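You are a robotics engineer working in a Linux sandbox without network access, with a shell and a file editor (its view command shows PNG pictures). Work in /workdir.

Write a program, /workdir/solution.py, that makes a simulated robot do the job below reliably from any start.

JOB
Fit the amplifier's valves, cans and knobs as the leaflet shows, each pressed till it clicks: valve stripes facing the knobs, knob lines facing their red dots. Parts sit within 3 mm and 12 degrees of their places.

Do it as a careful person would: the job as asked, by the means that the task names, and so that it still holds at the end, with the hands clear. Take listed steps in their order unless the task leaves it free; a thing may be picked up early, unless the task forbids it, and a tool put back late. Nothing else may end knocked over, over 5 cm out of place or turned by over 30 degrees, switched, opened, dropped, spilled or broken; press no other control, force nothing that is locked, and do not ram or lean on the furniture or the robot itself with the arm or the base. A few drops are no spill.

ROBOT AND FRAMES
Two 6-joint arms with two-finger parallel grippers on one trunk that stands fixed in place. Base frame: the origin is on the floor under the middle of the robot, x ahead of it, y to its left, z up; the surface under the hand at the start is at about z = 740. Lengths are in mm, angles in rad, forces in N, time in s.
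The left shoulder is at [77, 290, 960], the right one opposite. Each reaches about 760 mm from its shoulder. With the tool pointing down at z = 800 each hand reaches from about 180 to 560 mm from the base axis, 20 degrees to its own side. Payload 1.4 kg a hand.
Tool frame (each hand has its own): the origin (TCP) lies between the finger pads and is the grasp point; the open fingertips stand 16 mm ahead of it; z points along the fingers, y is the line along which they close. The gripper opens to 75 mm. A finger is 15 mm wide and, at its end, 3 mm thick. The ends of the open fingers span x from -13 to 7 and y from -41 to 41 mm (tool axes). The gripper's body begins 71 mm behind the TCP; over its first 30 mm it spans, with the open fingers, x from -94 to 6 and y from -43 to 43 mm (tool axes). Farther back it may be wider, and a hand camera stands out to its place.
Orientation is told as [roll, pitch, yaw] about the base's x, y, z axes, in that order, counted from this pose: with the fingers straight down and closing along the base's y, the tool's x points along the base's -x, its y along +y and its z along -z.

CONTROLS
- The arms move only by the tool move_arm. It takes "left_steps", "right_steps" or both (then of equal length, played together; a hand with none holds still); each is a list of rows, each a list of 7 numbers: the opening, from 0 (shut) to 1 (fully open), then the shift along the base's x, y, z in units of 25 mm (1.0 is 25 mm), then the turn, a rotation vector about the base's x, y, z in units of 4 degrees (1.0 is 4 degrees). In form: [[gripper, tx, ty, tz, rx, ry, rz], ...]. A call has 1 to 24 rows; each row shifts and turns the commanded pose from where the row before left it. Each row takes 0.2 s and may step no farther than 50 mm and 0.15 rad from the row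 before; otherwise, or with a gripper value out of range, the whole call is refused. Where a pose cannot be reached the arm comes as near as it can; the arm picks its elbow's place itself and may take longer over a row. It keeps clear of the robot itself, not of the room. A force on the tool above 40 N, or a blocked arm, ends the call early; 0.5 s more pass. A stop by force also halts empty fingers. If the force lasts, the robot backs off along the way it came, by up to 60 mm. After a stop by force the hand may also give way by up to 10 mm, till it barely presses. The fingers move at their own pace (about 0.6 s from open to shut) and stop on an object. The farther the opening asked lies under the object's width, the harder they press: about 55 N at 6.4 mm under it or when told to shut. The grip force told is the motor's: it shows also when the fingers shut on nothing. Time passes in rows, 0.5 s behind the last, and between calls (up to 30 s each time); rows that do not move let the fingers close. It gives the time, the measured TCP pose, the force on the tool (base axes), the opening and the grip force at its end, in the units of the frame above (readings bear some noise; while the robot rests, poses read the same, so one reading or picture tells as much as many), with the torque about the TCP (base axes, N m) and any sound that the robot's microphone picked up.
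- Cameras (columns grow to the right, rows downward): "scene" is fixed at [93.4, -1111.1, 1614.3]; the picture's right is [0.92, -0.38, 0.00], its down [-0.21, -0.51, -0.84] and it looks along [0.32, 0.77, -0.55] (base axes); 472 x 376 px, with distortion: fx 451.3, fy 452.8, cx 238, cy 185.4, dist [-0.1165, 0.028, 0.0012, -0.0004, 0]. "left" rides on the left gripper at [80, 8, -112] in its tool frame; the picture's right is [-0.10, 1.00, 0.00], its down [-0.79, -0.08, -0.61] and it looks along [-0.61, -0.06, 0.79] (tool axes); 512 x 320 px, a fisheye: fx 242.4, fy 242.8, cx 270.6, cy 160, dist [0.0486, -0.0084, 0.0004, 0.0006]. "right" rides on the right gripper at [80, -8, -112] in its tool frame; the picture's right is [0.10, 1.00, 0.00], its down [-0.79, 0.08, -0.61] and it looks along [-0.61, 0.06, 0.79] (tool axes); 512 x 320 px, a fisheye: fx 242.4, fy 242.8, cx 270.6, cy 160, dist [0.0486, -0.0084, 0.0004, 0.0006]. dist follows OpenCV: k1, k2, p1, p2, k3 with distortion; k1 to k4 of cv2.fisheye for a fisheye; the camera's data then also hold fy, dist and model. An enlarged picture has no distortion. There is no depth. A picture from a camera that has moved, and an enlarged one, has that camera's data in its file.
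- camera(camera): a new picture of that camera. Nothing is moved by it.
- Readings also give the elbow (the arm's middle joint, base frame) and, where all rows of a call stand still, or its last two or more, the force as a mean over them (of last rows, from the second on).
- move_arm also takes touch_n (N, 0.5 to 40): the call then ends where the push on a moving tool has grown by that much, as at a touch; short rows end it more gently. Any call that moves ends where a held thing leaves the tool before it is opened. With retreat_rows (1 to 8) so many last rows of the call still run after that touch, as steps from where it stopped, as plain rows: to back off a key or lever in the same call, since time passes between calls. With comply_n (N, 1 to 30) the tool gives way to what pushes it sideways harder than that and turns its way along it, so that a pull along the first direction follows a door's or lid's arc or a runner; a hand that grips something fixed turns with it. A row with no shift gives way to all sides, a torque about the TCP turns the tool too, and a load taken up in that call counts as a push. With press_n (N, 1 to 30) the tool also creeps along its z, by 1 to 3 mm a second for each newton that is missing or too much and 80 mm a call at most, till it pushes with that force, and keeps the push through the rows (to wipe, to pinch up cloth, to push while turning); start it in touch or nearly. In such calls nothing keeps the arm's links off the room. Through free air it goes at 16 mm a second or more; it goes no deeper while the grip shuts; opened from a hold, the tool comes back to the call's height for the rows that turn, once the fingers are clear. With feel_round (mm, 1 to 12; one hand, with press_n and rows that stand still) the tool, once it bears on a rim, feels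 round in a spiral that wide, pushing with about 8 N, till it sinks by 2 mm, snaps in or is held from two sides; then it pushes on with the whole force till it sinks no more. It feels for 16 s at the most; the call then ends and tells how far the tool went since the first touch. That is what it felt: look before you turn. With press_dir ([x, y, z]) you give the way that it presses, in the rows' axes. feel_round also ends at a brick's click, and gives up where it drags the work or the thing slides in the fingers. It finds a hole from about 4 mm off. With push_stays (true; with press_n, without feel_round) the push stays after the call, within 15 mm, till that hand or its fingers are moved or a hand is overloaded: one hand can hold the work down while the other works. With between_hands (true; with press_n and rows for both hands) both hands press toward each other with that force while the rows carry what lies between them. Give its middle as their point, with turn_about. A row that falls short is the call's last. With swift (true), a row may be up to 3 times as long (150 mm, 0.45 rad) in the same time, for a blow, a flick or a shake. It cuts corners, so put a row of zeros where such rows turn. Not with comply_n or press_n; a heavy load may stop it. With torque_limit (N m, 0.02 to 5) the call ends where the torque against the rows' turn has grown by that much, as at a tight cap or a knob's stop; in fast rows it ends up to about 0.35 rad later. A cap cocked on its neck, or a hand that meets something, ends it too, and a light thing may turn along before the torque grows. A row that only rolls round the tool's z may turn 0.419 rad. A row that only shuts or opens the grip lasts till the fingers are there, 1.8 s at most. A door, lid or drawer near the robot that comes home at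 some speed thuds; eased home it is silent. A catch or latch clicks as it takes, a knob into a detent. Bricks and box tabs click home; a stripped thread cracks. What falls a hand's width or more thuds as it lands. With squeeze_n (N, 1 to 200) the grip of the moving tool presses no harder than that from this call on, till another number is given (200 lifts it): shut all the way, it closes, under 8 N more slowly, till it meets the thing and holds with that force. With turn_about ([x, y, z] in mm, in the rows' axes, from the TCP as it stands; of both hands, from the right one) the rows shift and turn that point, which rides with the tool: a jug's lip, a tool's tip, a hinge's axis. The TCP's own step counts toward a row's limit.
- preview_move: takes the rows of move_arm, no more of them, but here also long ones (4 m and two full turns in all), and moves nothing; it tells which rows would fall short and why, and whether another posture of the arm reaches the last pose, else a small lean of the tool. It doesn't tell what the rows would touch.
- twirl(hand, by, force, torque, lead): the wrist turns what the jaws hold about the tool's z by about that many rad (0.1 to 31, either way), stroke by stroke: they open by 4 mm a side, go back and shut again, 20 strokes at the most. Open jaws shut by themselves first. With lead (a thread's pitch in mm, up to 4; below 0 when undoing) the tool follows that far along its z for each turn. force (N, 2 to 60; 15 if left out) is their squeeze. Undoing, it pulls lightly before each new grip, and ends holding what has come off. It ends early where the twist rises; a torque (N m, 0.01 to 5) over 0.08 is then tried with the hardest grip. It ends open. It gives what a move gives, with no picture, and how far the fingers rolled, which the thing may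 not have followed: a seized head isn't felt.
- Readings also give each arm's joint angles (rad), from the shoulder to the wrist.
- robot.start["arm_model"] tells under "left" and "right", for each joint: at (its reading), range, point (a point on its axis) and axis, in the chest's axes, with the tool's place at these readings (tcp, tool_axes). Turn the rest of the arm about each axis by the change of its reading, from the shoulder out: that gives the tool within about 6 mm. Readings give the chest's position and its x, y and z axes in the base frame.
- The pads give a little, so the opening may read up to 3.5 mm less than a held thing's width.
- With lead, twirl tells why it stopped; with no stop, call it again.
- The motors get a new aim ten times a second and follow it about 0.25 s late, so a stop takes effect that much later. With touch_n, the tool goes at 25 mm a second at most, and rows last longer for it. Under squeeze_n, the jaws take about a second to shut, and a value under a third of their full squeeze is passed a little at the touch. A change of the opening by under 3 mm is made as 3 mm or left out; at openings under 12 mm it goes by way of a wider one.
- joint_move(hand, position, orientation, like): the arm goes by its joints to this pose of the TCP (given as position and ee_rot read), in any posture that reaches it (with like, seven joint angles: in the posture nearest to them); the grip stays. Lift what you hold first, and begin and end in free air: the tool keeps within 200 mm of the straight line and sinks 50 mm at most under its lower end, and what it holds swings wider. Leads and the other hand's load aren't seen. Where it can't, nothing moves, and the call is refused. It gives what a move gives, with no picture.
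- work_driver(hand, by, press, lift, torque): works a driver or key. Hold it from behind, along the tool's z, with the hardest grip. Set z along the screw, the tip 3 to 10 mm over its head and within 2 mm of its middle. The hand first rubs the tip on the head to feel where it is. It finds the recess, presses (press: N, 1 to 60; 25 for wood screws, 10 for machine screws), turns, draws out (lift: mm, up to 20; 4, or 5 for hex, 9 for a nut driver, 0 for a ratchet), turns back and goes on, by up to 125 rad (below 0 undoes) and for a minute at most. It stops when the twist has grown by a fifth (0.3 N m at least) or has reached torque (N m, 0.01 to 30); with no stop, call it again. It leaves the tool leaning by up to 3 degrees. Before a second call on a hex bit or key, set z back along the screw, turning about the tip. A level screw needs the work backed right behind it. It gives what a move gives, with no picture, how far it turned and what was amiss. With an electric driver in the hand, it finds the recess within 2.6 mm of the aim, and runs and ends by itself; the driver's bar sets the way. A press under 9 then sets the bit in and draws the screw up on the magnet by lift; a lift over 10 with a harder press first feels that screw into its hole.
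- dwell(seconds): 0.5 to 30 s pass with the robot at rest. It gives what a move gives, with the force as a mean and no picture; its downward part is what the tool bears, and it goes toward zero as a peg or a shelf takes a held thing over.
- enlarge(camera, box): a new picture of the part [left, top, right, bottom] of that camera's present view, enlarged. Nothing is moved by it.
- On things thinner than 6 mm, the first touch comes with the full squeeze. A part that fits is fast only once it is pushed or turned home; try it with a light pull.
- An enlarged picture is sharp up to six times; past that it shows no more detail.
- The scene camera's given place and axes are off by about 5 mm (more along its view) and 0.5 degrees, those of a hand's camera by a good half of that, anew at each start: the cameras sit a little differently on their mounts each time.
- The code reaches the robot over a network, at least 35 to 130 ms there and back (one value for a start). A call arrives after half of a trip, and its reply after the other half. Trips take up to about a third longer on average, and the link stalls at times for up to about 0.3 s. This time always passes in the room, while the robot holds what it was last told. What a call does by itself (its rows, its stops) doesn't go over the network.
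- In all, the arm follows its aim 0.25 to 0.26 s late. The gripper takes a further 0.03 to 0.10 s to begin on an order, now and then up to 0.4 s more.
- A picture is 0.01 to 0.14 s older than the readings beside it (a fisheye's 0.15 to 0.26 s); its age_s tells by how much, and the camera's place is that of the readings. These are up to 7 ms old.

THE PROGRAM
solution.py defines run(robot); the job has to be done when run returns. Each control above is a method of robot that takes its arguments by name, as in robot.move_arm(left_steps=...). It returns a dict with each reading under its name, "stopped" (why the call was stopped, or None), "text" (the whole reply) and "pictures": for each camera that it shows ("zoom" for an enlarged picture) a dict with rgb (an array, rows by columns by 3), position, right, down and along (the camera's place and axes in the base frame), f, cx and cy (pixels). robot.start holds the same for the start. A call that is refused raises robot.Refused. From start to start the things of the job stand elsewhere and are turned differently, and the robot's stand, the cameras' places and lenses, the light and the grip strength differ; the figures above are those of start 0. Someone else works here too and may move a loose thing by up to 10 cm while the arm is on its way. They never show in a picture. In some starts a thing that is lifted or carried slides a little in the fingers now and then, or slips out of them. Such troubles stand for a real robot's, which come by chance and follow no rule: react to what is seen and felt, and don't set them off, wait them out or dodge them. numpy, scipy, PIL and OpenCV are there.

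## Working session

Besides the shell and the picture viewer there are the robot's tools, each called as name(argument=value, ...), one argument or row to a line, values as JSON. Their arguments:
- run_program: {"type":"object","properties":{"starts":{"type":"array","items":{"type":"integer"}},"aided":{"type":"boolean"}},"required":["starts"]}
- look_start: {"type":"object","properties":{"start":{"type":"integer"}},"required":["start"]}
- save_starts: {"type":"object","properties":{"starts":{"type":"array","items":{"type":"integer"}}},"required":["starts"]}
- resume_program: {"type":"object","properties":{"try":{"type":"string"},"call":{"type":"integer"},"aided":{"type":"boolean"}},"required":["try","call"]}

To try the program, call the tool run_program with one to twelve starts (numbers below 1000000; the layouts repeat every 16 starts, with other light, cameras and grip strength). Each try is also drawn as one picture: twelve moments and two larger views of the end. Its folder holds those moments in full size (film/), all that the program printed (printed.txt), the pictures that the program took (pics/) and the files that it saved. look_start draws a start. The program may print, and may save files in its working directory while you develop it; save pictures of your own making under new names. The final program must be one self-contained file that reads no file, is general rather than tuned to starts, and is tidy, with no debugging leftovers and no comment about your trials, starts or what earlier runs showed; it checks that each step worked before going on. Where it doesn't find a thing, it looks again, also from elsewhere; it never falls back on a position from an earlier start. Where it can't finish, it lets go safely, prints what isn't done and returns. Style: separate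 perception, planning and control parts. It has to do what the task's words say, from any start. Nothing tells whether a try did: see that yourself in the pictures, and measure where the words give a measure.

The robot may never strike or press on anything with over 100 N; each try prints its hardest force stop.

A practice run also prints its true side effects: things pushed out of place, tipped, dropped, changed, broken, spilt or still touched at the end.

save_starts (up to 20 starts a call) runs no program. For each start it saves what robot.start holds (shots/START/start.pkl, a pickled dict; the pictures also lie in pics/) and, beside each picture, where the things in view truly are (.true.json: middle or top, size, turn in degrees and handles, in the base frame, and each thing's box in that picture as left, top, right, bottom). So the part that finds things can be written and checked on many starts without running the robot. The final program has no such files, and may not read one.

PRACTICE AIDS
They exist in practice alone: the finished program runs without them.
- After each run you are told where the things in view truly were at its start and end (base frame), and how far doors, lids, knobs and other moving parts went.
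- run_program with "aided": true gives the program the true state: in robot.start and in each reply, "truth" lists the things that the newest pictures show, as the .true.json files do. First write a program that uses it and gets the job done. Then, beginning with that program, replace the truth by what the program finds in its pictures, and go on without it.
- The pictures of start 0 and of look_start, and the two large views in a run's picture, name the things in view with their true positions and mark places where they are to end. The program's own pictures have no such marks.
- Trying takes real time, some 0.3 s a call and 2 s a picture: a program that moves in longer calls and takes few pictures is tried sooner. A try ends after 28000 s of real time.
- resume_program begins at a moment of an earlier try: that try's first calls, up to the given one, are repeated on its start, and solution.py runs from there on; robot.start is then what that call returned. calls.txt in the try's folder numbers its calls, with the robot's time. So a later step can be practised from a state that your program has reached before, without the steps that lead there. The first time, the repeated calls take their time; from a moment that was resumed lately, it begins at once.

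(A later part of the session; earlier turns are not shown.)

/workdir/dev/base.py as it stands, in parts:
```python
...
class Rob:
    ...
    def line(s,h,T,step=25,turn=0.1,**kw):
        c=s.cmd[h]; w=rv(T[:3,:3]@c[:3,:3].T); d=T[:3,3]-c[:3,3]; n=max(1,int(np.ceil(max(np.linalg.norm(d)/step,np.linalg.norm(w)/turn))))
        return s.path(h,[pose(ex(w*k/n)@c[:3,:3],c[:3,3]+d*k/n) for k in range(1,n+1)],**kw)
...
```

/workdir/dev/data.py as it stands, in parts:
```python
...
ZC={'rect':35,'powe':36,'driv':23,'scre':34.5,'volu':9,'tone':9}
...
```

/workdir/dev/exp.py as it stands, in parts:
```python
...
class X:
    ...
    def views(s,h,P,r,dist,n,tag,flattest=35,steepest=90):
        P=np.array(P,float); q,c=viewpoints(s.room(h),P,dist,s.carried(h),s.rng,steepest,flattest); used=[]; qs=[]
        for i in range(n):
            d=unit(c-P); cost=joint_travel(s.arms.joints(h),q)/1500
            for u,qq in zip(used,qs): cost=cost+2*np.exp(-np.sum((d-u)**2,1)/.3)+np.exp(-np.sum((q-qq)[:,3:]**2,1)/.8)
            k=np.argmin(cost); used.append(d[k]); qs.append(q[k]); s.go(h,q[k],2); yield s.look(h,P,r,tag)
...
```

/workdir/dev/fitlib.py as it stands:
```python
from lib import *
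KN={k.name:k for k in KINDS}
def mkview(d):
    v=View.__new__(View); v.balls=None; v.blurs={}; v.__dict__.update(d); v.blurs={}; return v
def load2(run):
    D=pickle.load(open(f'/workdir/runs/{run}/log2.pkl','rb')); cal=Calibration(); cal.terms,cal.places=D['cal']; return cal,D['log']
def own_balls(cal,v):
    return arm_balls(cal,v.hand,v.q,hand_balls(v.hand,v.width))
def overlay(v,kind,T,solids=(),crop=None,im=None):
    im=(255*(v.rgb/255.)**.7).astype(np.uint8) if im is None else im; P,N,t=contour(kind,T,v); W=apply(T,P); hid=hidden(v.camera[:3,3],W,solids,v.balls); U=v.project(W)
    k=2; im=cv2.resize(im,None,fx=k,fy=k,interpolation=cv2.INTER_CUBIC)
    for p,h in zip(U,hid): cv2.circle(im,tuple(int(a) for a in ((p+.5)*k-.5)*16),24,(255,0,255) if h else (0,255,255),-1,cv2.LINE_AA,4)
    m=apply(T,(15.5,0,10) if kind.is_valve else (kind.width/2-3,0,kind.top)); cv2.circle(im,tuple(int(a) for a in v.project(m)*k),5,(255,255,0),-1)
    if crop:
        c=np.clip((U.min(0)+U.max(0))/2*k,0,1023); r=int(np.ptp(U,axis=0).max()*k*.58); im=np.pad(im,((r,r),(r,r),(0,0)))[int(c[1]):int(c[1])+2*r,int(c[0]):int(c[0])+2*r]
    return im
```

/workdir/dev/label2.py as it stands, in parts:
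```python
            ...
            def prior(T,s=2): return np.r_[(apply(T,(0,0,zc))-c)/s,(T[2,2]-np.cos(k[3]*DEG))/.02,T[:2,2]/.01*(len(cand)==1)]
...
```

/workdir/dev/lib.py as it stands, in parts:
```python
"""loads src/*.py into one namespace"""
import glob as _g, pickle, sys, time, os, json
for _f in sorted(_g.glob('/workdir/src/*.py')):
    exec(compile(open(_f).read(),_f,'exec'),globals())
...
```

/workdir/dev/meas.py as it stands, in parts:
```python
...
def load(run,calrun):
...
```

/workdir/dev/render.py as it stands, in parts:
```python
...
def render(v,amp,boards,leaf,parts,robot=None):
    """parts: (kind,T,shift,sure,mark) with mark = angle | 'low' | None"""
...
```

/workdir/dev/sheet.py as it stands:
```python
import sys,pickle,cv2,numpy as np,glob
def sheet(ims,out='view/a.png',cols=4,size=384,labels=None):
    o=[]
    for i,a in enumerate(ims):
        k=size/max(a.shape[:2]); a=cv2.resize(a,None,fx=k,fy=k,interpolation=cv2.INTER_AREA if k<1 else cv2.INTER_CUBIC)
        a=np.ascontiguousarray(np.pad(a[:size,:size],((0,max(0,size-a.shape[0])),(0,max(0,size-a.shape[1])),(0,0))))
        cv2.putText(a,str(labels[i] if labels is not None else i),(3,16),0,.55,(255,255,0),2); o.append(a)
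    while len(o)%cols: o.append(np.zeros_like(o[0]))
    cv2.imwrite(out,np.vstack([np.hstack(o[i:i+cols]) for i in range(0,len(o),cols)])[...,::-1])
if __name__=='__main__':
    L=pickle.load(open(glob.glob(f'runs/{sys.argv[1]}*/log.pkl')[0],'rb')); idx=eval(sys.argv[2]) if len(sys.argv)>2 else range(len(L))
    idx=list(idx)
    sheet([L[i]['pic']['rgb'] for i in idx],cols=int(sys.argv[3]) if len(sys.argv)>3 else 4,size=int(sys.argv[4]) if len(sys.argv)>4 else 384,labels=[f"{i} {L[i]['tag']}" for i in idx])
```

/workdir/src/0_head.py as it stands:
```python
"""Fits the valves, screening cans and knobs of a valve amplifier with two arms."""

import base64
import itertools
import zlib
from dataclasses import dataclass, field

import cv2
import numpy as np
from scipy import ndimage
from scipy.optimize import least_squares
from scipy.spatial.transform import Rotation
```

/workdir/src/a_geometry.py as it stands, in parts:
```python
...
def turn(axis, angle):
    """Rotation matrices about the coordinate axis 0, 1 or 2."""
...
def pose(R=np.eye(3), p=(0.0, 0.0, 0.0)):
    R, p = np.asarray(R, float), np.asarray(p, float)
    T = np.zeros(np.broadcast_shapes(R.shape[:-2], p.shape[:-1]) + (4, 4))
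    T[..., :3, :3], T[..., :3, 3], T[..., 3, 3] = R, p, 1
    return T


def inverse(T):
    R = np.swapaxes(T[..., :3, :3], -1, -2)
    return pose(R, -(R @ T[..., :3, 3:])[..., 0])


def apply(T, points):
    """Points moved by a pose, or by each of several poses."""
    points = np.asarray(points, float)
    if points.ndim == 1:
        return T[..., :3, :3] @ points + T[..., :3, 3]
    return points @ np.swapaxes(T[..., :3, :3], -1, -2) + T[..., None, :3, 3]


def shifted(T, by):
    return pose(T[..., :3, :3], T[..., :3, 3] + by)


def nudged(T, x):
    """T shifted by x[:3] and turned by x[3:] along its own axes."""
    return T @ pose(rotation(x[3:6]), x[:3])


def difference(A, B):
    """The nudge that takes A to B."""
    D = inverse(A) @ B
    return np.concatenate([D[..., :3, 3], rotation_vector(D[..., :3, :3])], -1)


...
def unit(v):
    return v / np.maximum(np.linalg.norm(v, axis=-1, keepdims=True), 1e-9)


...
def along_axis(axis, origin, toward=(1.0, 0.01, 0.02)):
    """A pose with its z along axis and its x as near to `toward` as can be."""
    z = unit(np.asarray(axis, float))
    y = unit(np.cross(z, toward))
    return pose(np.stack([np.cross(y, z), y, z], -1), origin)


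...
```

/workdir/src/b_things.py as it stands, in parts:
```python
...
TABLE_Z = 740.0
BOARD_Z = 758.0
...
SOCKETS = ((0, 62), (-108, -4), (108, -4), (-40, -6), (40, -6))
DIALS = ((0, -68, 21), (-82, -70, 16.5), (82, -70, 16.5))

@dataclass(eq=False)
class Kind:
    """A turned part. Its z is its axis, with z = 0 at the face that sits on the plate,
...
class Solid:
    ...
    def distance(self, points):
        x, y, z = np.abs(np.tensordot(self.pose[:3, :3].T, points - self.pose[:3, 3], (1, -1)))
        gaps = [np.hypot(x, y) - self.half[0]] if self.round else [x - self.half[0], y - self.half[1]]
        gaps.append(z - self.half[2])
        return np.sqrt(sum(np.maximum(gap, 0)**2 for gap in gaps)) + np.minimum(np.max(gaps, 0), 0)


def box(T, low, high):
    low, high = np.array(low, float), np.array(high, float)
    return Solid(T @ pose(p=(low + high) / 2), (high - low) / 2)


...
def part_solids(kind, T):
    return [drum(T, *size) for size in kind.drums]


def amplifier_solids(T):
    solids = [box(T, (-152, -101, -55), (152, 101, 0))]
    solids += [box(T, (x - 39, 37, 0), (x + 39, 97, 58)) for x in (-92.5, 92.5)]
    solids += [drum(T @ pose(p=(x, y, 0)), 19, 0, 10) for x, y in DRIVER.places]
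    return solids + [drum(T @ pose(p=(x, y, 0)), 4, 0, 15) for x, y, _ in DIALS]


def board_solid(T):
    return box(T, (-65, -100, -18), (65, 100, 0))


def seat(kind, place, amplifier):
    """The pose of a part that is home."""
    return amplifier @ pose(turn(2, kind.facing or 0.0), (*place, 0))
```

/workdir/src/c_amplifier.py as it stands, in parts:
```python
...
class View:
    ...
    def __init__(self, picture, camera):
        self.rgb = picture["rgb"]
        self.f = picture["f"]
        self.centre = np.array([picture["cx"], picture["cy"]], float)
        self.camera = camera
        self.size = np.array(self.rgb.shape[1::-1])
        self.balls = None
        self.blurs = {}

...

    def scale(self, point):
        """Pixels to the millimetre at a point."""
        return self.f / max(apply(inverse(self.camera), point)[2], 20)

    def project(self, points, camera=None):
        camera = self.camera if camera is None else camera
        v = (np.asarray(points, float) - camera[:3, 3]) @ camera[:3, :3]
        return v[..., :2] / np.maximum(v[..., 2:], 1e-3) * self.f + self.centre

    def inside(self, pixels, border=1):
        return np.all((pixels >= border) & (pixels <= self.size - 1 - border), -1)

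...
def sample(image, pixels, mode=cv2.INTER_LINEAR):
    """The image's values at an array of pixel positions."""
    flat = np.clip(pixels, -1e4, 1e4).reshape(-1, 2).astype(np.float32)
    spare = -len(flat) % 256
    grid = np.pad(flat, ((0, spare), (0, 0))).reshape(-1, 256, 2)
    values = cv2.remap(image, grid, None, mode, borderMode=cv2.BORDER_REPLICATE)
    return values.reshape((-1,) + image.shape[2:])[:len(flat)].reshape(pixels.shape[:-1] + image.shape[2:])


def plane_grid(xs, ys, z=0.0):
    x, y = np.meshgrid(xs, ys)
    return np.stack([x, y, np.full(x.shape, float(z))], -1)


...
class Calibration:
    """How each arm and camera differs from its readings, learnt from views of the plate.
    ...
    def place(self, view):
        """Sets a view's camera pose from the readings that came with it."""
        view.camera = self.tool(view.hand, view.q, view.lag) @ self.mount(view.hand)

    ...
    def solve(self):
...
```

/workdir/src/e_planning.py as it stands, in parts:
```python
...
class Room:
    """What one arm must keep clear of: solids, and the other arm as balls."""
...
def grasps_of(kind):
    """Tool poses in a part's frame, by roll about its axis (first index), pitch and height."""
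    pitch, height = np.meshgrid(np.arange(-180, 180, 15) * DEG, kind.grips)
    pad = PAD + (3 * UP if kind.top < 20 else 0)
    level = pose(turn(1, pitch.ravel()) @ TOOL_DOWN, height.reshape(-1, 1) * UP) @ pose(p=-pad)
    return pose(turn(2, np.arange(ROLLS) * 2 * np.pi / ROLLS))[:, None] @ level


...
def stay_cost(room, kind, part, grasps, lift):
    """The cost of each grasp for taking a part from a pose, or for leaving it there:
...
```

```bash
cd /workdir; nohup python dev/net.py dev/net1.pkl 5000 0.02 > dev/net1.log 2>&1 &
cd /workdir
cat > dev/t23.py <<'E'
from data import *
import glob
L={}
for p in sorted(glob.glob('/workdir/runs/01[67]*/fit2.pkl')):
    F=pickle.load(open(p,'rb')); Wi=inverse(F['W']); H=F['H'][0]; pz=lambda k,z:pose(turn(2,k[2]*DEG),(*k[1][:2],z)); parts=[]
    for k in H:
        if k[0] in KN:
            o=F['fit'].get(k)
            if o is None: print('missing',F['S'],k); continue
            T=Wi@o['T']; zc=ZC[k[0][:4]]; T=shifted(T,k[1]-apply(T,(0,0,zc))); m=o.get('mark')
            if k[3]>3 and m and m[1]>.12: T=T@pose(turn(2,m[0]))
            elif 3<k[3]<177: T=along_axis(T[:3,2],T[:3,3],(.01,.02,-1))@pose(turn(2,np.random.uniform(-1,1)))
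            parts.append((k[0],T))
    L[F['S']]=dict(amp=[pz(k,795) for k in H if k[0]=='valve amplifier'][0],boards=[pz(k,758) for k in H if 'board' in k[0]],leaf=[pz(k,740) for k in H if 'leaf' in k[0]][0],parts=parts)
pickle.dump(L,open('dev/layouts.pkl','wb')); print([len(l['parts']) for l in L.values()])
E
python dev/t23.py
cat > dev/t24.py <<'E'
import os; os.environ['OMP_NUM_THREADS']=os.environ['OPENBLAS_NUM_THREADS']='1'
from fitlib import *
L=pickle.load(open('dev/layouts.pkl','rb')); cal=Calibration(); cal.terms={h:cal.EXPECTED*0 for h in HANDS}
def leaf(T): return [box(T@pose(turn(0,-np.arctan2(134,265)),(0,-96.5,0)),(-210,-1,0),(210,12,297))]
for S in sorted(L):
    l=L[S]; parts=[(KN[n],T) for n,T in l['parts']]; base=amplifier_solids(l['amp'])+[board_solid(b) for b in l['boards']]+leaf(l['leaf']); done=[]; out=[]
    for kind in KINDS:
        G=grasps_of(kind); mine=[p for p in parts if p[0] is kind]; places=list(kind.places)
        mine.sort(key=lambda p:-p[1][1,3]); places.sort(key=lambda p:-seat(kind,p,l['amp'])[1,3])
        for p,pl in zip(mine,places):
            parts=[x for x in parts if x is not p]; st=seat(kind,pl,l['amp']); sol=base+[s for k,T in parts+done for s in part_solids(k,T)]; r=[]
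            pk={h:stay_cost(Room(cal,h,sol),kind,p[1],G,30) for h in HANDS}; ft={h:stay_cost(Room(cal,h,sol),kind,st,G,kind.hover+5) for h in HANDS}
            free=lambda c:np.broadcast_to(c.min(0),c.shape)
            d=min((pk[h]+(ft[h] if kind.is_valve else free(ft[h]))).min() for h in HANDS); tw=min((free(pk[h])+free(ft[h])).min() for h in HANDS) if p[1][2,2]>.99 else np.inf
            f=lambda x:'-' if x>50 else f'{x:.1f}'
            out.append(f"{kind.name[:2]}{np.degrees(np.arccos(np.clip(p[1][2,2],-1,1))):.0f}:"+(f(d) if d<1.5 else f"<{f(d)} tw{f(tw)} pk{f(pk['left'].min())},{f(pk['right'].min())} ft{f(ft['left'].min())},{f(ft['right'].min())}>")); done.append((kind,st))
    print(S,*out,flush=True)
E
time python dev/t24.py
```

```text
[10, 10, 10, 10, 10, 10, 10, 10, 10, 10, 10, 10, 10, 10, 10, 10]
0 re0:1.1 po89:<- tw- pk2.8,- ft0.5,0.5> po90:<- tw- pk-,4.4 ft0.5,0.5> dr0:1.0 dr0:1.0 sc90:<- tw- pk0.5,0.5 ft0.5,0.5> sc90:<- tw- pk-,0.5 ft0.5,0.5> vo1:1.4 to0:1.3 to0:<1.6 tw1.6 pk-,0.6 ft0.9,0.9>
1 re84:<- tw- pk-,- ft0.5,0.5> po89:<- tw- pk1.0,- ft0.5,0.5> po90:<- tw- pk-,- ft0.5,0.5> dr0:1.0 dr93:<- tw- pk-,2.9 ft0.5,0.5> sc1:1.0 sc0:1.0 vo0:1.5 to0:1.2 to0:1.3
2 re84:<- tw- pk-,- ft0.5,0.5> po0:1.1 po91:<- tw- pk-,- ft0.5,0.5> dr0:1.0 dr0:1.0 sc90:<- tw- pk0.5,- ft0.5,0.5> sc90:<- tw- pk-,- ft0.5,0.5> vo180:<- tw- pk-,0.7 ft0.8,0.6> to0:1.3 to179:<- tw- pk-,0.6 ft1.2,0.8>
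3 re83:<- tw- pk-,- ft0.5,0.5> po0:1.0 po0:1.0 dr91:<- tw- pk1.8,- ft0.5,0.5> dr0:1.0 sc88:<- tw- pk0.5,- ft0.5,0.5> sc90:<- tw- pk0.5,0.5 ft0.5,0.5> vo0:<2.2 tw2.2 pk-,1.1 ft0.7,0.7> to1:1.2 to0:1.3
4 re84:<- tw- pk-,- ft0.5,0.5> po0:1.1 po0:1.0 dr93:<- tw- pk3.5,- ft0.5,0.5> dr92:<- tw- pk3.4,2.3 ft0.5,0.5> sc0:1.0 sc90:1.2 vo47:<1.9 tw- pk-,0.7 ft0.8,0.7> to0:<2.3 tw2.3 pk1.2,- ft0.6,0.6> to180:<- tw- pk-,0.6 ft1.0,0.8>
5 re0:1.0 po0:1.0 po90:<- tw- pk-,0.8 ft0.5,0.5> dr0:1.0 dr92:<- tw- pk-,1.8 ft0.5,0.6> sc89:1.0 sc0:1.0 vo0:<- tw- pk-,0.8 ft0.7,-> to0:1.2 to180:<- tw- pk-,0.6 ft1.0,->
6 re1:1.0 po91:<- tw- pk3.0,- ft0.5,0.5> po0:1.0 dr0:1.0 dr0:1.0 sc89:<- tw- pk0.5,1.3 ft0.5,0.5> sc89:1.3 vo0:<1.6 tw1.6 pk-,0.8 ft1.0,0.7> to0:1.4 to0:1.2
7 re85:<- tw- pk-,- ft0.5,0.5> po91:<- tw- pk2.4,- ft0.5,0.5> po89:<- tw- pk-,1.8 ft0.5,0.5> dr0:1.0 dr0:1.0 sc1:1.0 sc89:<- tw- pk-,- ft0.5,0.5> vo0:<- tw- pk-,- ft0.7,0.8> to180:<- tw- pk0.6,- ft0.9,1.0> to0:<1.5 tw1.5 pk1.2,0.8 ft0.6,0.6>
8 re84:<- tw- pk-,- ft0.5,0.5> po90:<- tw- pk1.0,- ft0.5,0.5> po90:<2.7 tw- pk2.2,1.4 ft0.5,0.5> dr93:<- tw- pk1.1,- ft0.5,0.5> dr0:1.0 sc0:1.0 sc89:<- tw- pk-,- ft0.5,0.5> vo0:1.2 to180:<- tw- pk0.6,1.2 ft1.2,0.9> to89:<- tw- pk-,1.6 ft0.6,0.6>
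9 re1:1.0 po92:<- tw- pk2.0,- ft0.5,0.5> po0:1.0 dr91:<- tw- pk-,- ft0.5,0.5> dr1:1.0 sc89:<- tw- pk0.5,0.6 ft0.5,0.5> sc89:<- tw- pk-,- ft0.6,0.5> vo180:<- tw- pk1.2,0.6 ft0.9,0.6> to0:1.4 to0:<1.5 tw1.5 pk-,0.6 ft-,0.8>
10 re0:1.0 po90:<- tw- pk-,- ft0.5,0.5> po0:1.0 dr0:1.0 dr0:1.0 sc0:1.0 sc0:1.0 vo0:1.4 to180:<- tw- pk0.7,- ft0.6,0.6> to0:1.3
11 re0:1.0 po0:1.1 po0:1.0 dr0:1.0 dr93:<2.0 tw- pk-,1.0 ft0.6,0.5> sc0:1.0 sc87:<- tw- pk-,0.5 ft0.5,0.5> vo1:1.5 to0:1.3 to0:<1.6 tw1.6 pk-,0.6 ft-,0.9>
12 re85:<- tw- pk-,- ft0.5,0.5> po0:1.1 po90:<- tw- pk-,- ft0.5,0.5> dr91:<- tw- pk2.8,- ft0.5,0.5> dr0:1.0 sc90:<- tw- pk0.5,- ft0.5,0.5> sc90:1.1 vo1:<1.6 tw1.6 pk-,0.7 ft0.9,0.8> to0:<2.7 tw2.7 pk1.6,- ft0.7,0.6> to0:<2.2 tw2.2 pk-,0.6 ft-,0.9>
13 re87:<- tw- pk0.7,- ft0.5,0.5> po90:<- tw- pk2.2,- ft0.5,0.5> po90:<- tw- pk-,- ft0.5,0.5> dr92:<- tw- pk-,- ft0.5,0.5> dr0:1.0 sc90:<- tw- pk0.7,- ft0.5,0.5> sc90:1.2 vo1:<1.5 tw1.5 pk-,0.8 ft0.8,0.7> to0:1.3 to89:<- tw- pk-,1.8 ft1.1,0.7>
14 re0:1.0 po83:<- tw- pk0.7,- ft0.5,0.6> po0:1.0 dr91:<- tw- pk2.1,- ft0.5,0.5> dr0:1.0 sc0:1.0 sc90:<- tw- pk0.9,0.5 ft0.5,0.5> vo0:<1.7 tw1.7 pk0.9,0.6 ft0.8,0.9> to0:1.3 to90:<- tw- pk-,1.3 ft0.7,0.8>
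15 re85:<- tw- pk-,- ft0.5,0.5> po90:<- tw- pk-,- ft0.5,0.5> po90:<- tw- pk-,1.9 ft0.5,0.5> dr93:<- tw- pk-,- ft0.5,0.5> dr0:1.0 sc143:<- tw- pk0.5,- ft0.5,0.5> sc90:1.0 vo1:<2.2 tw2.2 pk-,1.1 ft1.2,0.8> to0:<- tw- pk0.6,- ft-,1.0> to0:1.3
real	0m27.864s
user	0m25.045s
sys	0m2.234s
```

```bash
cd /workdir; cat dev/net1.log | tail -n 8; cat > dev/t25.py <<'E'
import pickle,glob
for p in sorted(glob.glob('/workdir/runs/01[67]*/fit2.pkl')):
    F=pickle.load(open(p,'rb')); H=F['H']
    for i in range(1,len(H)):
        for a,b in zip(H[i-1],H[i]):
            if a!=b: print(F['S'],'view',i,a,b[1:])
E
python dev/t25.py
```

```text
1056 77893
250 58 [1.1041 0.0841 0.0566 0.1135]
500 114 [0.7596 0.0325 0.014  0.0056]
0 view 21 ('screening can', (463.0, 114.0, 780.0), 116.0, 90) ((463.0, 114.0, 780.0), 95.0, 90)
0 view 21 ('tone knob', (455.0, 170.0, 767.0), -50.0, 0) ((484.0, 180.0, 767.0), -56.0, 0)
3 view 16 ('screening can', (509.0, 322.0, 780.0), 109.0, 90) ((480.0, 333.0, 780.0), -91.0, 90)
11 view 23 ('screening can', (525.0, 186.0, 792.0), -90.0, 0) ((476.0, 226.0, 792.0), -88.0, 0)
```

```bash
cd /workdir; cp -r src dev/src_old; sed -i "s#/workdir/src/\*.py#'+os.environ.get('SRC','/workdir/src')+'/*.py#" dev/lib.py; sed -i "s#^import glob as _g, pickle, sys, time, os, json#import glob as _g, pickle, sys, time, os, json#" dev/lib.py; head -5 dev/lib.py
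python - <<'E'
b=open('/workdir/src/b_things.py').read()
i=b.index('@dataclass(eq=False)\nclass Kind'); j=b.index('@dataclass(eq=False)\nclass Solid')
b=b[:i]+'''# What the segmenter tells apart: ten exclusive classes, then three features.
_, BOARD, LEAFLET, BROWN_BASE, BLACK_BASE, RED_BASE, GLASS, METAL, BLACK_KNOB, RED_KNOB, TOP, BOTTOM, MARK = range(13)


@dataclass(eq=False)
class Kind:
    """A turned part. Its z is its axis, with z = 0 at the face that sits on the plate,
    and its x points to its stripe or line."""
    name: str
    label: int          # the class of its first piece; a second one is glass
    pieces: tuple       # the profile of each convex piece, as rows of radius and height
    drums: tuple        # (radius, from height, to height) of cylinders that enclose it
    grips: tuple        # heights at which the fingers may hold it
    places: tuple       # where it belongs on the plate
    facing: float       # where its x must point on the plate, or None
    rim: float          # its height above the seat when it stands on what it should go on
    hover: float        # from this height it is clear of all that it goes on

    @property
    def top(self):
        return self.drums[-1][2]

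    @property
    def middle(self):
        return np.array([0, 0, self.top / 2])

    @property
    def width(self):
        return 2 * max(radius for radius, _, _ in self.drums)

    @property
    def is_valve(self):
        return len(self.pieces) > 1

    def width_at(self, height):
        radii, heights = np.vstack(self.pieces).T
        return 2 * np.max([np.interp(height + d, heights, radii) for d in (-5, 0, 5)], 0)


def valve(name, label, base, bulb, grips, places, hover):
    bulb = np.array(bulb, float)
    return Kind(name, label, (np.array([(15, 0), (15, base)], float), bulb),
                ((10, -14, 0), (15.3, 0, base), (bulb[:, 0].max(), base, bulb[-1, 1])),
                grips, places, -np.pi / 2, 14, hover)


def knob(name, label, radius, places):
    profile = np.array([(radius, 0), (radius, 17), (radius - 1, 18)], float)
    return Kind(name, label, (profile,), ((radius, 0, 18),), (5, 9, 13), places, np.pi / 2, 12, 17)


RECTIFIER = valve("rectifier valve", BROWN_BASE, 20,
                  [(13.5, 20), (19.5, 42), (19.5, 52), (14.3, 75), (10, 81), (5, 83.4), (0, 84)], (10, 47), SOCKETS[:1], 16)
POWER = valve("power valve", BLACK_BASE, 20,
              [(14.7, 23), (14.7, 72), (12.7, 79), (7.4, 84.1), (0, 86)], (10, 34, 62), SOCKETS[1:3], 16)
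DRIVER = valve("driver valve", RED_BASE, 18,
               [(13.5, 21), (13.5, 48), (11.7, 54), (6.8, 58.4), (0, 60)], (9, 29, 41), SOCKETS[3:], 26)
CAN = Kind("screening can", METAL, (np.array([(22, 0), (22, 66), (20, 69)], float),), ((22, 0, 69),),
           (12, 34, 55), SOCKETS[3:], None, 10, 63)
VOLUME = knob("volume knob", BLACK_KNOB, 17, (DIALS[0][:2],))
TONE = knob("tone knob", RED_KNOB, 12.5, (DIALS[1][:2], DIALS[2][:2]))
KINDS = (RECTIFIER, POWER, DRIVER, CAN, VOLUME, TONE)


@dataclass(eq=False)
class Part:
    kind: Kind
    pose: np.ndarray
    marked: bool = False    # whether the x of its pose is known to point to its mark
    watched: np.ndarray = field(default_factory=lambda: np.zeros(360))  # how well each degree round it was seen

    @property
    def middle(self):
        return apply(self.pose, self.kind.middle)


'''+b[j:]
b=b.replace('''def seat(''','''def leaflet_sheet(T):
    """The pose of the middle of the leaflet's leaning sheet, from that of its foot."""
    return T @ pose(turn(0, -np.arctan2(134, 265)), (0, -29.5, 132.5))


def leaflet_solid(T):
    return box(leaflet_sheet(T), (-211, -1, -149), (211, 14, 150))


def seat(''')
open('/workdir/src/b_things.py','w').write(b)
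c=open('/workdir/src/c_amplifier.py').read()
i=c.index('        self.balls = None'); j=c.index('    def scale(')
c=c[:i]+'''        self.balls = None   # centres and radii of balls that cover the robot
        self.labels = None  # the segmenter's chances, one plane for each label

    def chance(self, label, pixels):
        """The segmenter's chance of a label at each pixel."""
        plane = self.labels[label]
        return sample(plane, (pixels + 0.5) * np.array(plane.shape[::-1]) / self.size - 0.5) / np.float32(255)

'''+c[j:]
open('/workdir/src/c_amplifier.py','w').write(c)
E
cat > src/d_parts.py <<'E'
# ======================================================================================
# Perception: segmenting pictures, and finding the parts, boards and leaflet in them
# ======================================================================================

class Segmenter:
    """A small U-Net that labels each pixel; its weights are at the end of this file."""
    LAYERS = ((3, 12, 24), (3, 24, 24), (1, 96, 32), (3, 32, 32), (1, 128, 32), (3, 32, 32), (1, 128, 32),
              (3, 32, 32), (3, 32, 32), (3, 32, 32), (3, 32, 24), (3, 24, 24), (1, 24, 13))
    COLOURS = np.float32([[0.4, 3, 1.5], [0.4, -3, 1.5], [0.4, 0, -3]])
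    BEST_SCALE = 2.2  # pixels to the millimetre

    def __init__(self):
        stream = io.BytesIO(lzma.decompress(base64.b85decode("".join(WEIGHTS.split()))))
        self.layers = []
        for size, inputs, outputs in self.LAYERS:
            step, bias = np.frombuffer(stream.read(4 * outputs), "<f2").astype(np.float32).reshape(2, -1)
            weights = np.frombuffer(stream.read(size * size * inputs * outputs), np.int8)
            self.layers.append((weights.reshape(size, size * inputs, outputs) * step, bias))

    def layer(self, index, x, floor=0.0):
        weights, out = self.layers[index]
        size, (rows, columns, _) = len(weights), x.shape
        x = np.pad(x, ((size // 2,) * 2, (size // 2,) * 2, (0, 0)))
        x = np.concatenate([x[:, k:k + columns] for k in range(size)], -1)
        for k in range(size):
            out = out + x[k:k + rows] @ weights[k]
        return np.maximum(out, floor)

    def __call__(self, rgb, scale):
        def halved(x):
            return np.concatenate([x[i::2, j::2] for i in (0, 1) for j in (0, 1)], -1)

        def doubled(x):
            return cv2.resize(x, None, fx=2, fy=2, interpolation=cv2.INTER_LINEAR)

        size = [16 * max(4, round(n * min(1, self.BEST_SCALE / scale) / 16)) for n in rgb.shape[1::-1]]
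        x = (np.log(cv2.resize(rgb, size, interpolation=cv2.INTER_AREA) + np.float32(12)) - 4.5) @ self.COLOURS
        levels = []
        for index in (0, 2, 4, 6):
            x = self.layer(index, halved(x))
            x = x + self.layer(index + 1, x)
            levels.append(x)
        x = levels[2] + doubled(x + self.layer(8, x))
        x = levels[1] + doubled(x + self.layer(9, x))
        x = levels[0] + doubled(self.layer(10, x))
        odds = np.exp(np.minimum(self.layer(12, x + self.layer(11, x), -60), 60))
        odds[..., :TOP] /= odds[..., :TOP].sum(-1, keepdims=True)
        odds[..., TOP:] /= 1 + odds[..., TOP:]
        return np.ascontiguousarray(np.moveaxis(np.uint8(255 * odds + 0.5), -1, 0))


def hidden(eyes, points, solids, balls):
    """Whether the sight line from each eye to each point is cut by a solid or a ball."""
    eyes, points = np.broadcast_arrays(eyes, points)
    length = np.linalg.norm(eyes - points, axis=-1)
    back = (eyes - points) / length[..., None]

    def passes(centres, radii):
        ahead = back @ centres.T - np.sum(back * points, -1, keepdims=True)
        along = np.clip(ahead, 0, length[..., None])
        square = np.sum(points**2, -1, keepdims=True) + np.sum(centres**2, -1) - 2 * points @ centres.T
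        return (square - 2 * along * ahead + along**2 < radii**2) & (along < length[..., None] - 45)

    cut = np.zeros(length.shape, bool) if balls is None else passes(balls[0], balls[1] + 1).any(-1)
    for solid in solids:
        near = passes(solid.pose[None, :3, 3], np.linalg.norm(solid.half))[..., 0] & ~cut
        if near.any():
            steps = np.minimum(np.arange(4, 240, 5), length[near, None])
            cut[near] = solid.distance(points[near, None] + back[near, None] * steps[..., None]).min(-1) < 0
    return cut


def in_sight(view, points, solids):
    """Whether each point is in the picture with nothing known before it."""
    seen = view.inside(view.project(points), 3)
    seen[seen] = ~hidden(view.camera[:3, 3], points[seen], solids, view.balls)
    return seen


CIRCLE = turn(2, np.arange(360) * DEG)[:, :, 0]


def lathe(profile, step=5):
    profile = np.array(profile, float)
    return (profile[:, 0, None, None] * CIRCLE[::step] + profile[:, 1, None, None] * UP).reshape(-1, 3)


def outlines_of(kind):
    """The convex shapes that a part shows: points, label, and the side a flat one is seen from."""
    shapes = [(lathe(profile), label, 0) for profile, label in zip(kind.pieces, (kind.label, GLASS))]
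    shapes.append((lathe(kind.pieces[0][:1]), BOTTOM, -1))
    return shapes if kind.is_valve else shapes + [(lathe(kind.pieces[0][-1:]), TOP, 1)]


BOARD_OUTLINE = [(np.vstack([10 * CIRCLE[::30] + (x, y, z) for x in (-55, 55) for y in (-90, 90) for z in (-18, 0)]), BOARD, 0)]
SHEET = apply(leaflet_sheet(np.eye(4)), plane_grid(np.linspace(-210, 210, 15), np.linspace(-148, 148, 11))[..., [0, 2, 1]]).reshape(-1, 3)


def hull_points(view, T, points, spacing):
    """Evenly spaced points on the outline of a convex body, and their outward normals in the picture."""
    points = points[apply(inverse(view.camera) @ T, points)[:, 2] > 25]
    if len(points) < 12:
        return np.zeros((0, 3)), np.zeros((0, 2))
    pixels = view.project(apply(T, points))
    ring = cv2.convexHull(pixels.astype(np.float32), returnPoints=False)[:, 0]
    ring = np.append(ring, ring[0])
    along = np.concatenate([[0], np.cumsum(np.linalg.norm(np.diff(points[ring], axis=0), axis=1))])
    marks = np.arange(spacing / 2, along[-1], spacing)
    side = np.searchsorted(along, marks) - 1
    tangent = unit(pixels[ring[side + 1]] - pixels[ring[side]])
    return np.stack([np.interp(marks, along, column) for column in points[ring].T], 1), tangent[:, ::-1] * [1, -1]


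def fit_outlines(outlines, T, views, solids, prior, reaches=(9, 6, 4, 3, 2, 2, 1.5, 1.5), spacing=2.0):
    """The pose near T at which a thing's outlines lie best on the edges of their labels.

    prior(T) gives weighted misses of what else is known about the pose. Each view may
    shift by about its own slack.
    """
    steps = np.array([1e-2] * 3 + [1e-4] * 3)
    shifts, across = np.zeros((len(views), 2)), np.linspace(-1, 1, 13)
    for stage, reach in enumerate(reaches):
        if stage % 2 == 0:
            lines = []
            for v, view in enumerate(views):
                eye = apply(inverse(T), view.camera[:3, 3])
                for cloud, label, side in outlines:
                    if side == 0 or side * unit(eye - cloud.mean(0))[2] > 0.2:
                        points, normals = hull_points(view, T, cloud, spacing)
                        seen = in_sight(view, apply(T, points), solids)
                        lines += [(v, label, points[seen], normals[seen])] * bool(seen.any())
        near = np.array([T] + [nudged(T, step) for step in np.diag(steps)])
        misses = np.array([prior(moved) for moved in near])
        J = (misses[1:] - misses[0]).T / steps
        slack = np.repeat([view.slack for view in views], 2) ** -2.0
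        H = np.diag(np.concatenate([[1e-3] * 3 + [1] * 3, slack]))
        H[:6, :6] += J.T @ J
        b = np.concatenate([-J.T @ misses[0], -slack * shifts.ravel()])
        for v, label, points, normals in lines:
            view, world = views[v], apply(near, points)
            scale, pixels = view.scale(world[0]), view.project(world)
            out = normals * scale[:, None]
            chance = view.chance(label, (pixels[0] + shifts[v] * scale[:, None])[:, None] + out[:, None] * reach * across[:, None])
            offset = (chance[:, 1:] + chance[:, :-1]).mean(1) * reach - reach
            weight = chance[:, :2].mean(1) * (1 - chance[:, -2:].mean(1)) / (1 + (2 * offset / reach)**2)
            weight *= 1 / (reach**2 / 9 + (1.2 / scale)**2) / (2 if label in (TOP, BOTTOM) else 1)
            J = np.zeros((len(points), len(b)))
            J[:, :6] = np.sum((pixels[1:] - pixels[0]) * normals, -1).T / steps / scale[:, None]
            J[:, 6 + 2 * v:8 + 2 * v] = normals
            H, b = H + J.T @ (J * weight[:, None]), b + J.T @ (weight * offset)
        x = np.linalg.solve(H, b)
        T, shifts = nudged(T, x[:6]), shifts + x[6:].reshape(-1, 2)
    return T


def near_pose(kind, T, shift, tilt):
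    """A prior that keeps a part near a pose, and keeps its roll."""
    about = pose(p=kind.middle)
    return lambda moved: difference(T @ about, moved @ about) / [shift, shift, shift, tilt, tilt, 1e-3]


def level_at(z):
    """A prior that keeps a thing level at a height."""
    return lambda T: np.array([(T[2, 3] - z) / 0.3, T[2, 0] / 1e-3, T[2, 1] / 1e-3])


@functools.cache
def surface_of(kind):
    """Points on a part with their normals, and whether each is glass, top and bottom."""
    rows = []
    for piece, profile in enumerate(kind.pieces):
        heights = np.arange(profile[0, 1] + 2, profile[-1, 1] - 1, 4 if kind.top < 20 else 7)
        for radius, height in zip(np.interp(heights, profile[:, 1], profile[:, 0]), heights):
            rows += [(*(radius - 1) * out[:2], height, *out, piece, 0, 0) for out in CIRCLE[::30]]
    for (radius, height), side in ((kind.pieces[0][0], -1), (kind.pieces[-1][-1], 1)):
        shares = (0.85,) if kind.is_valve else (0.35, 0.6, 0.8)
        rows += [(*point, 0, 0, side, 0, side > 0, side < 0) for share in shares * bool(radius)
                 for point in lathe([(radius * share, height)], 40)]
    return np.array(rows, float)


def agreement(kind, poses, views, solids):
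    """How well (0 to 1) the labels show a part at each pose, and how many views' worth of it was in sight."""
    surface = surface_of(kind)
    glass, top, bottom = surface[:, 6:].T
    points = apply(poses, surface[:, :3])
    normals = surface[:, 3:6] @ np.swapaxes(poses[:, :3, :3], 1, 2)
    total, sight = np.zeros(len(poses)), np.zeros(len(poses))
    for view in views:
        pixels = view.project(points)
        weight = np.maximum(np.sum(unit(view.camera[:3, 3] - points) * normals, -1), 0)
        weight /= weight.sum(1, keepdims=True)
        if len(poses) > 4:
            weight *= view.inside(pixels) * in_sight(view, points.mean((0, 1))[None], solids)
        else:
            weight *= in_sight(view, points, solids)
        if not weight.any():
            continue
        chance = view.chance(kind.label, pixels)
        if kind.is_valve:
            chance = chance * (1 - 0.8 * glass) + view.chance(GLASS, pixels) * (0.6 + 0.4 * glass)
        else:
            chance *= 1 - 0.4 * np.abs(view.chance(TOP, pixels) - top) - 0.4 * np.abs(view.chance(BOTTOM, pixels) - bottom)
        total, sight = total + np.sum(weight * chance, 1), sight + weight.sum(1)
    return total / (sight + 0.02), sight


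def flipped(kind, T):
    return T @ pose(np.diag([1.0, -1, -1]), 2 * kind.middle)


def refit(kind, T, views, solids, shift=30.0, tilt=1.0):
    """A part's pose fitted from near T, and its agreement."""
    T = fit_outlines(outlines_of(kind), T, views, solids, near_pose(kind, T, shift, tilt))
    scores, sight = agreement(kind, np.array([T, flipped(kind, T)]), views, solids)
    if not kind.is_valve and tilt > 0.5 and scores[1] > scores[0] + 0.01:
        T = flipped(kind, T)
        return fit_outlines(outlines_of(kind), T, views, solids, near_pose(kind, T, shift, tilt)), scores[1], sight[1]
    return T, scores[0], sight[0]


def votes(views, labels, points):
    """For each label, the share of views that show it at each point; and how many views see each point."""
    total, count = np.zeros((len(labels),) + points.shape[:-1], np.float32), np.zeros(points.shape[:-1], np.float32)
    for view in views:
        blind = np.zeros(view.size[::-1], np.uint8)
        centres, radii = view.balls
        for pixel, radius, depth in zip(view.project(centres), radii, apply(inverse(view.camera), centres)[:, 2]):
            if depth > radius + 8:
                cv2.circle(blind, [int(p) for p in pixel], int(1.1 * radius * view.f / depth), 1, -1)
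        pixels = view.project(points)
        seen = view.inside(pixels) & (view.scale(points) > 0.55)
        seen[seen] = sample(blind, pixels[seen], cv2.INTER_NEAREST) == 0
        count += seen
        for row, label in zip(total, labels):
            row[seen] += view.chance(label, pixels[seen])
    return total / (count + 0.7), count


def all_axes(count=300):
    heights = np.linspace(-1, 1, count)
    return unit(CIRCLE[np.arange(count) * 137 % 360] * np.sqrt(1 - heights**2)[:, None] + heights[:, None] * UP)


def detect_parts(views, low, high, solids):
    """Parts that the views show between two corners on the table, the surest first, with their agreement."""
    cells = np.stack(np.meshgrid(*map(np.arange, (*low, 744), (*high, 870), (6.0,) * 3), indexing="ij"), -1)
    found = []
    for kind, share in zip(KINDS, votes(views, [kind.label for kind in KINDS], cells)[0]):
        share = ndimage.gaussian_filter(share**2, 2.0 if kind is CAN else 1.0)
        peaks = (share > 0.05) & (share == ndimage.maximum_filter(share, 5))
        for centre in cells[peaks][np.argsort(-share[peaks])[:len(kind.places) + 2]]:
            guesses = along_axis(all_axes(), centre) @ pose(p=-kind.pieces[0][-1, 1] / 2 * UP)
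            scores = agreement(kind, guesses, views, solids)[0]
            best = guesses[np.argmax(scores)]
            second = guesses[np.argmax(scores * (np.abs(guesses[:, :3, 2] @ best[:3, 2]) < 0.7))]
            T, score, sight = max((refit(kind, T, views, solids) for T in (best, second)), key=lambda fit: fit[1])
            if score > 0.55 and sight > 1.3 and TABLE_Z + 3 < apply(T, kind.middle)[2] < 880:
                found.append((Part(kind, T), score * sight / (sight + 0.3)))
    parts = []
    for part, score in sorted(found, key=lambda pair: -pair[1]):
        if not any(overlap(part, other) for other, _ in parts):
            parts.append((part, score))
    return parts


def overlap(a, b):
    """Whether two parts would stand in the same place."""
    core = apply(a.pose, np.linspace(0.2, 0.8, 5)[:, None] * 2 * a.kind.middle)
    return min(solid.distance(core).min() for solid in part_solids(b.kind, b.pose)) < 4


def detect_boards(views, solids):
    cells = plane_grid(np.arange(200, 900, 6.0), np.arange(-650, 650, 6.0), BOARD_Z)
    share = votes(views, [BOARD], cells)[0][0]
    offsets = plane_grid(np.arange(-20, 21) * 6.0, np.arange(-20, 21) * 6.0)
    angles = np.arange(0, 180, 6) * DEG
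    shapes = [np.all(np.abs(offsets @ turn(2, angle))[..., :2] < (65, 100), -1) for angle in angles]
    boards = []
    for _ in range(2):
        scores = np.array([cv2.filter2D(share, -1, np.float32(shape / shape.sum())) for shape in shapes])
        k, row, column = np.unravel_index(np.argmax(scores), scores.shape)
        if scores.max() > 0.3:
            boards.append(fit_board(pose(turn(2, angles[k]), cells[row, column]), views, solids))
            share[board_solid(boards[-1]).distance(cells) < 12] = 0
    return boards


def fit_board(T, views, solids):
    return fit_outlines(BOARD_OUTLINE, T, views, solids, level_at(BOARD_Z), (14, 10, 7, 5, 4, 4), 8)


def detect_leaflet(views, solids):
    cells = np.stack(np.meshgrid(np.arange(560, 1060, 10.0), np.arange(-600, 600, 10.0), np.arange(745, 1010, 10.0),
                                 indexing="ij"), -1)
    share, count = votes(views, [LEAFLET], cells)
    evidence = (share[0] - 0.35) * (count > 0)
    x, y, yaw = np.meshgrid(np.arange(690, 940, 10), np.arange(-380, 380, 20), np.arange(-120, -59, 5) * DEG)
    guesses = pose(turn(2, yaw.ravel()), np.stack([x.ravel(), y.ravel(), np.full(x.size, TABLE_Z)], 1))
    index = (apply(guesses, SHEET) - cells[0, 0, 0]) / 10
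    scores = ndimage.map_coordinates(evidence, np.moveaxis(index, -1, 0), order=0).mean(1)
    if scores.max() < 0.1:
        return None
    return fit_outlines([(SHEET, LEAFLET, 0)], guesses[np.argmax(scores)], views, solids, level_at(TABLE_Z),
                        (30, 22, 16, 12, 10, 10), 12)


def mark_patches(kind):
    """Rows of points round a part that its mark would cross, and their normals."""
    if kind.is_valve:
        heights = np.linspace(3, kind.pieces[0][-1, 1] - 2, 6)
        return 15.4 * CIRCLE + heights[:, None, None] * UP, CIRCLE
    radii = np.linspace(0.5, 0.88, 6) * kind.width / 2
    return radii[:, None, None] * CIRCLE + kind.top * UP, np.tile(UP, (360, 1))


def read_mark(part, views, solids):
    """Rolls a part's pose to its mark if the views show it, and notes where they show none."""
    points, normals = mark_patches(part.kind)
    points, normals = apply(part.pose, points), normals @ part.pose[:3, :3].T
    total, watched = np.zeros(360), np.zeros(360)
    for view in views:
        facing = np.sum(unit(view.camera[:3, 3] - points) * normals, -1)
        weight = np.clip(2.5 * facing - 0.4, 0, 1) * in_sight(view, points, solids) * min(view.scale(part.middle) / 1.6, 1)**2
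        pixels = view.project(points)
        weight *= np.maximum(view.chance(part.kind.label, pixels), view.chance(MARK, pixels))
        total, watched = total + np.mean(weight * view.chance(MARK, pixels), 0), watched + weight.mean(0)
    profile = total / (watched + 0.15)
    peak = np.argmax(ndimage.gaussian_filter1d(profile, 4, mode="wrap"))
    around = peak + np.arange(-20, 21)
    part.watched = np.maximum(part.watched, watched)
    if profile[peak] < 0.4 or (part.marked and watched[around[9:-9] % 360].min() < 0.15):
        return False
    angle = np.average(around, weights=profile[around % 360]**2)
    part.pose, part.marked = part.pose @ pose(turn(2, angle * DEG)), True
    return True
E
python - <<'E'
import re
h=open('/workdir/src/0_head.py').read().replace("import itertools\nimport zlib\n","import functools\nimport io\nimport itertools\nimport lzma\n"); open('/workdir/src/0_head.py','w').write(h)
c=open('/workdir/src/c_amplifier.py').read()
c=c.replace('''    def scale(self, point):
        """Pixels to the millimetre at a point."""
        return self.f / max(apply(inverse(self.camera), point)[2], 20)''','''    def scale(self, points):
        """Pixels to the millimetre at points."""
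        return self.f / np.maximum((points - self.camera[:3, 3]) @ self.camera[:3, 2], 20)''')
c=c.replace("        self.balls = None   #","        self.slack = 0.8    # how far (mm) things may show from where this pose puts them\n        self.balls = None   #")
c=c.replace('''    spare = -len(flat) % 256
''','''    spare = 256 - len(flat) % 256
''')
open('/workdir/src/c_amplifier.py','w').write(c)
E
cat > dev/pack.py <<'E'
import pickle,sys,lzma,base64,numpy as np
P=pickle.load(open(sys.argv[1],'rb')); lv=int(sys.argv[2]) if len(sys.argv)>2 else 6; raw=b''
for i,(w,b) in enumerate(zip(P[::2],P[1::2])):
    step=np.maximum(np.sqrt((w**2).mean(0))/(lv*(4 if i in (0,12) else 1)),np.abs(w).max(0)/120).astype('<f2')+np.float16(1e-6)
    raw+=step.astype('<f2').tobytes()+b.astype('<f2').tobytes()+np.round(w/step.astype(float)).astype(np.int8).tobytes()
s=base64.b85encode(lzma.compress(raw,filters=[dict(id=lzma.FILTER_LZMA2,lc=0,lp=0,pb=0,preset=9)])).decode()
open('/workdir/src/z_weights.py','w').write('# '+'='*86+'\n# The segmenter\'s weights\n# '+'='*86+'\n\nWEIGHTS = """\n'+'\n'.join(s[i:i+120] for i in range(0,len(s),120))+'\n"""\n'); print(len(s))
E
sleep 540; tail -n 12 dev/net1.log
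```

```text
"""loads src/*.py into one namespace"""
import glob as _g, pickle, sys, time, os, json
for _f in sorted(_g.glob(''+os.environ.get('SRC','/workdir/src')+'/*.py')):
    exec(compile(open(_f).read(),_f,'exec'),globals())
np.set_printoptions(precision=2,suppress=True,linewidth=170)
750 173 [0.7357 0.0359 0.0116 0.0058]
1000 225 [0.6945 0.0316 0.0129 0.0053]
1250 275 [0.6554 0.0309 0.0159 0.0049]
1500 325 [0.6262 0.0282 0.0118 0.0053]
1750 378 [0.606  0.0311 0.0112 0.0051]
2000 429 [0.5574 0.0274 0.0145 0.0049]
2250 480 [0.5615 0.0284 0.0109 0.0048]
2500 531 [0.501  0.0248 0.0096 0.0044]
2750 582 [0.4755 0.0264 0.0145 0.0047]
3000 636 [0.4433 0.0222 0.009  0.004 ]
3250 691 [0.4543 0.0244 0.011  0.0045]
3500 747 [0.4164 0.0245 0.0111 0.0042]
```

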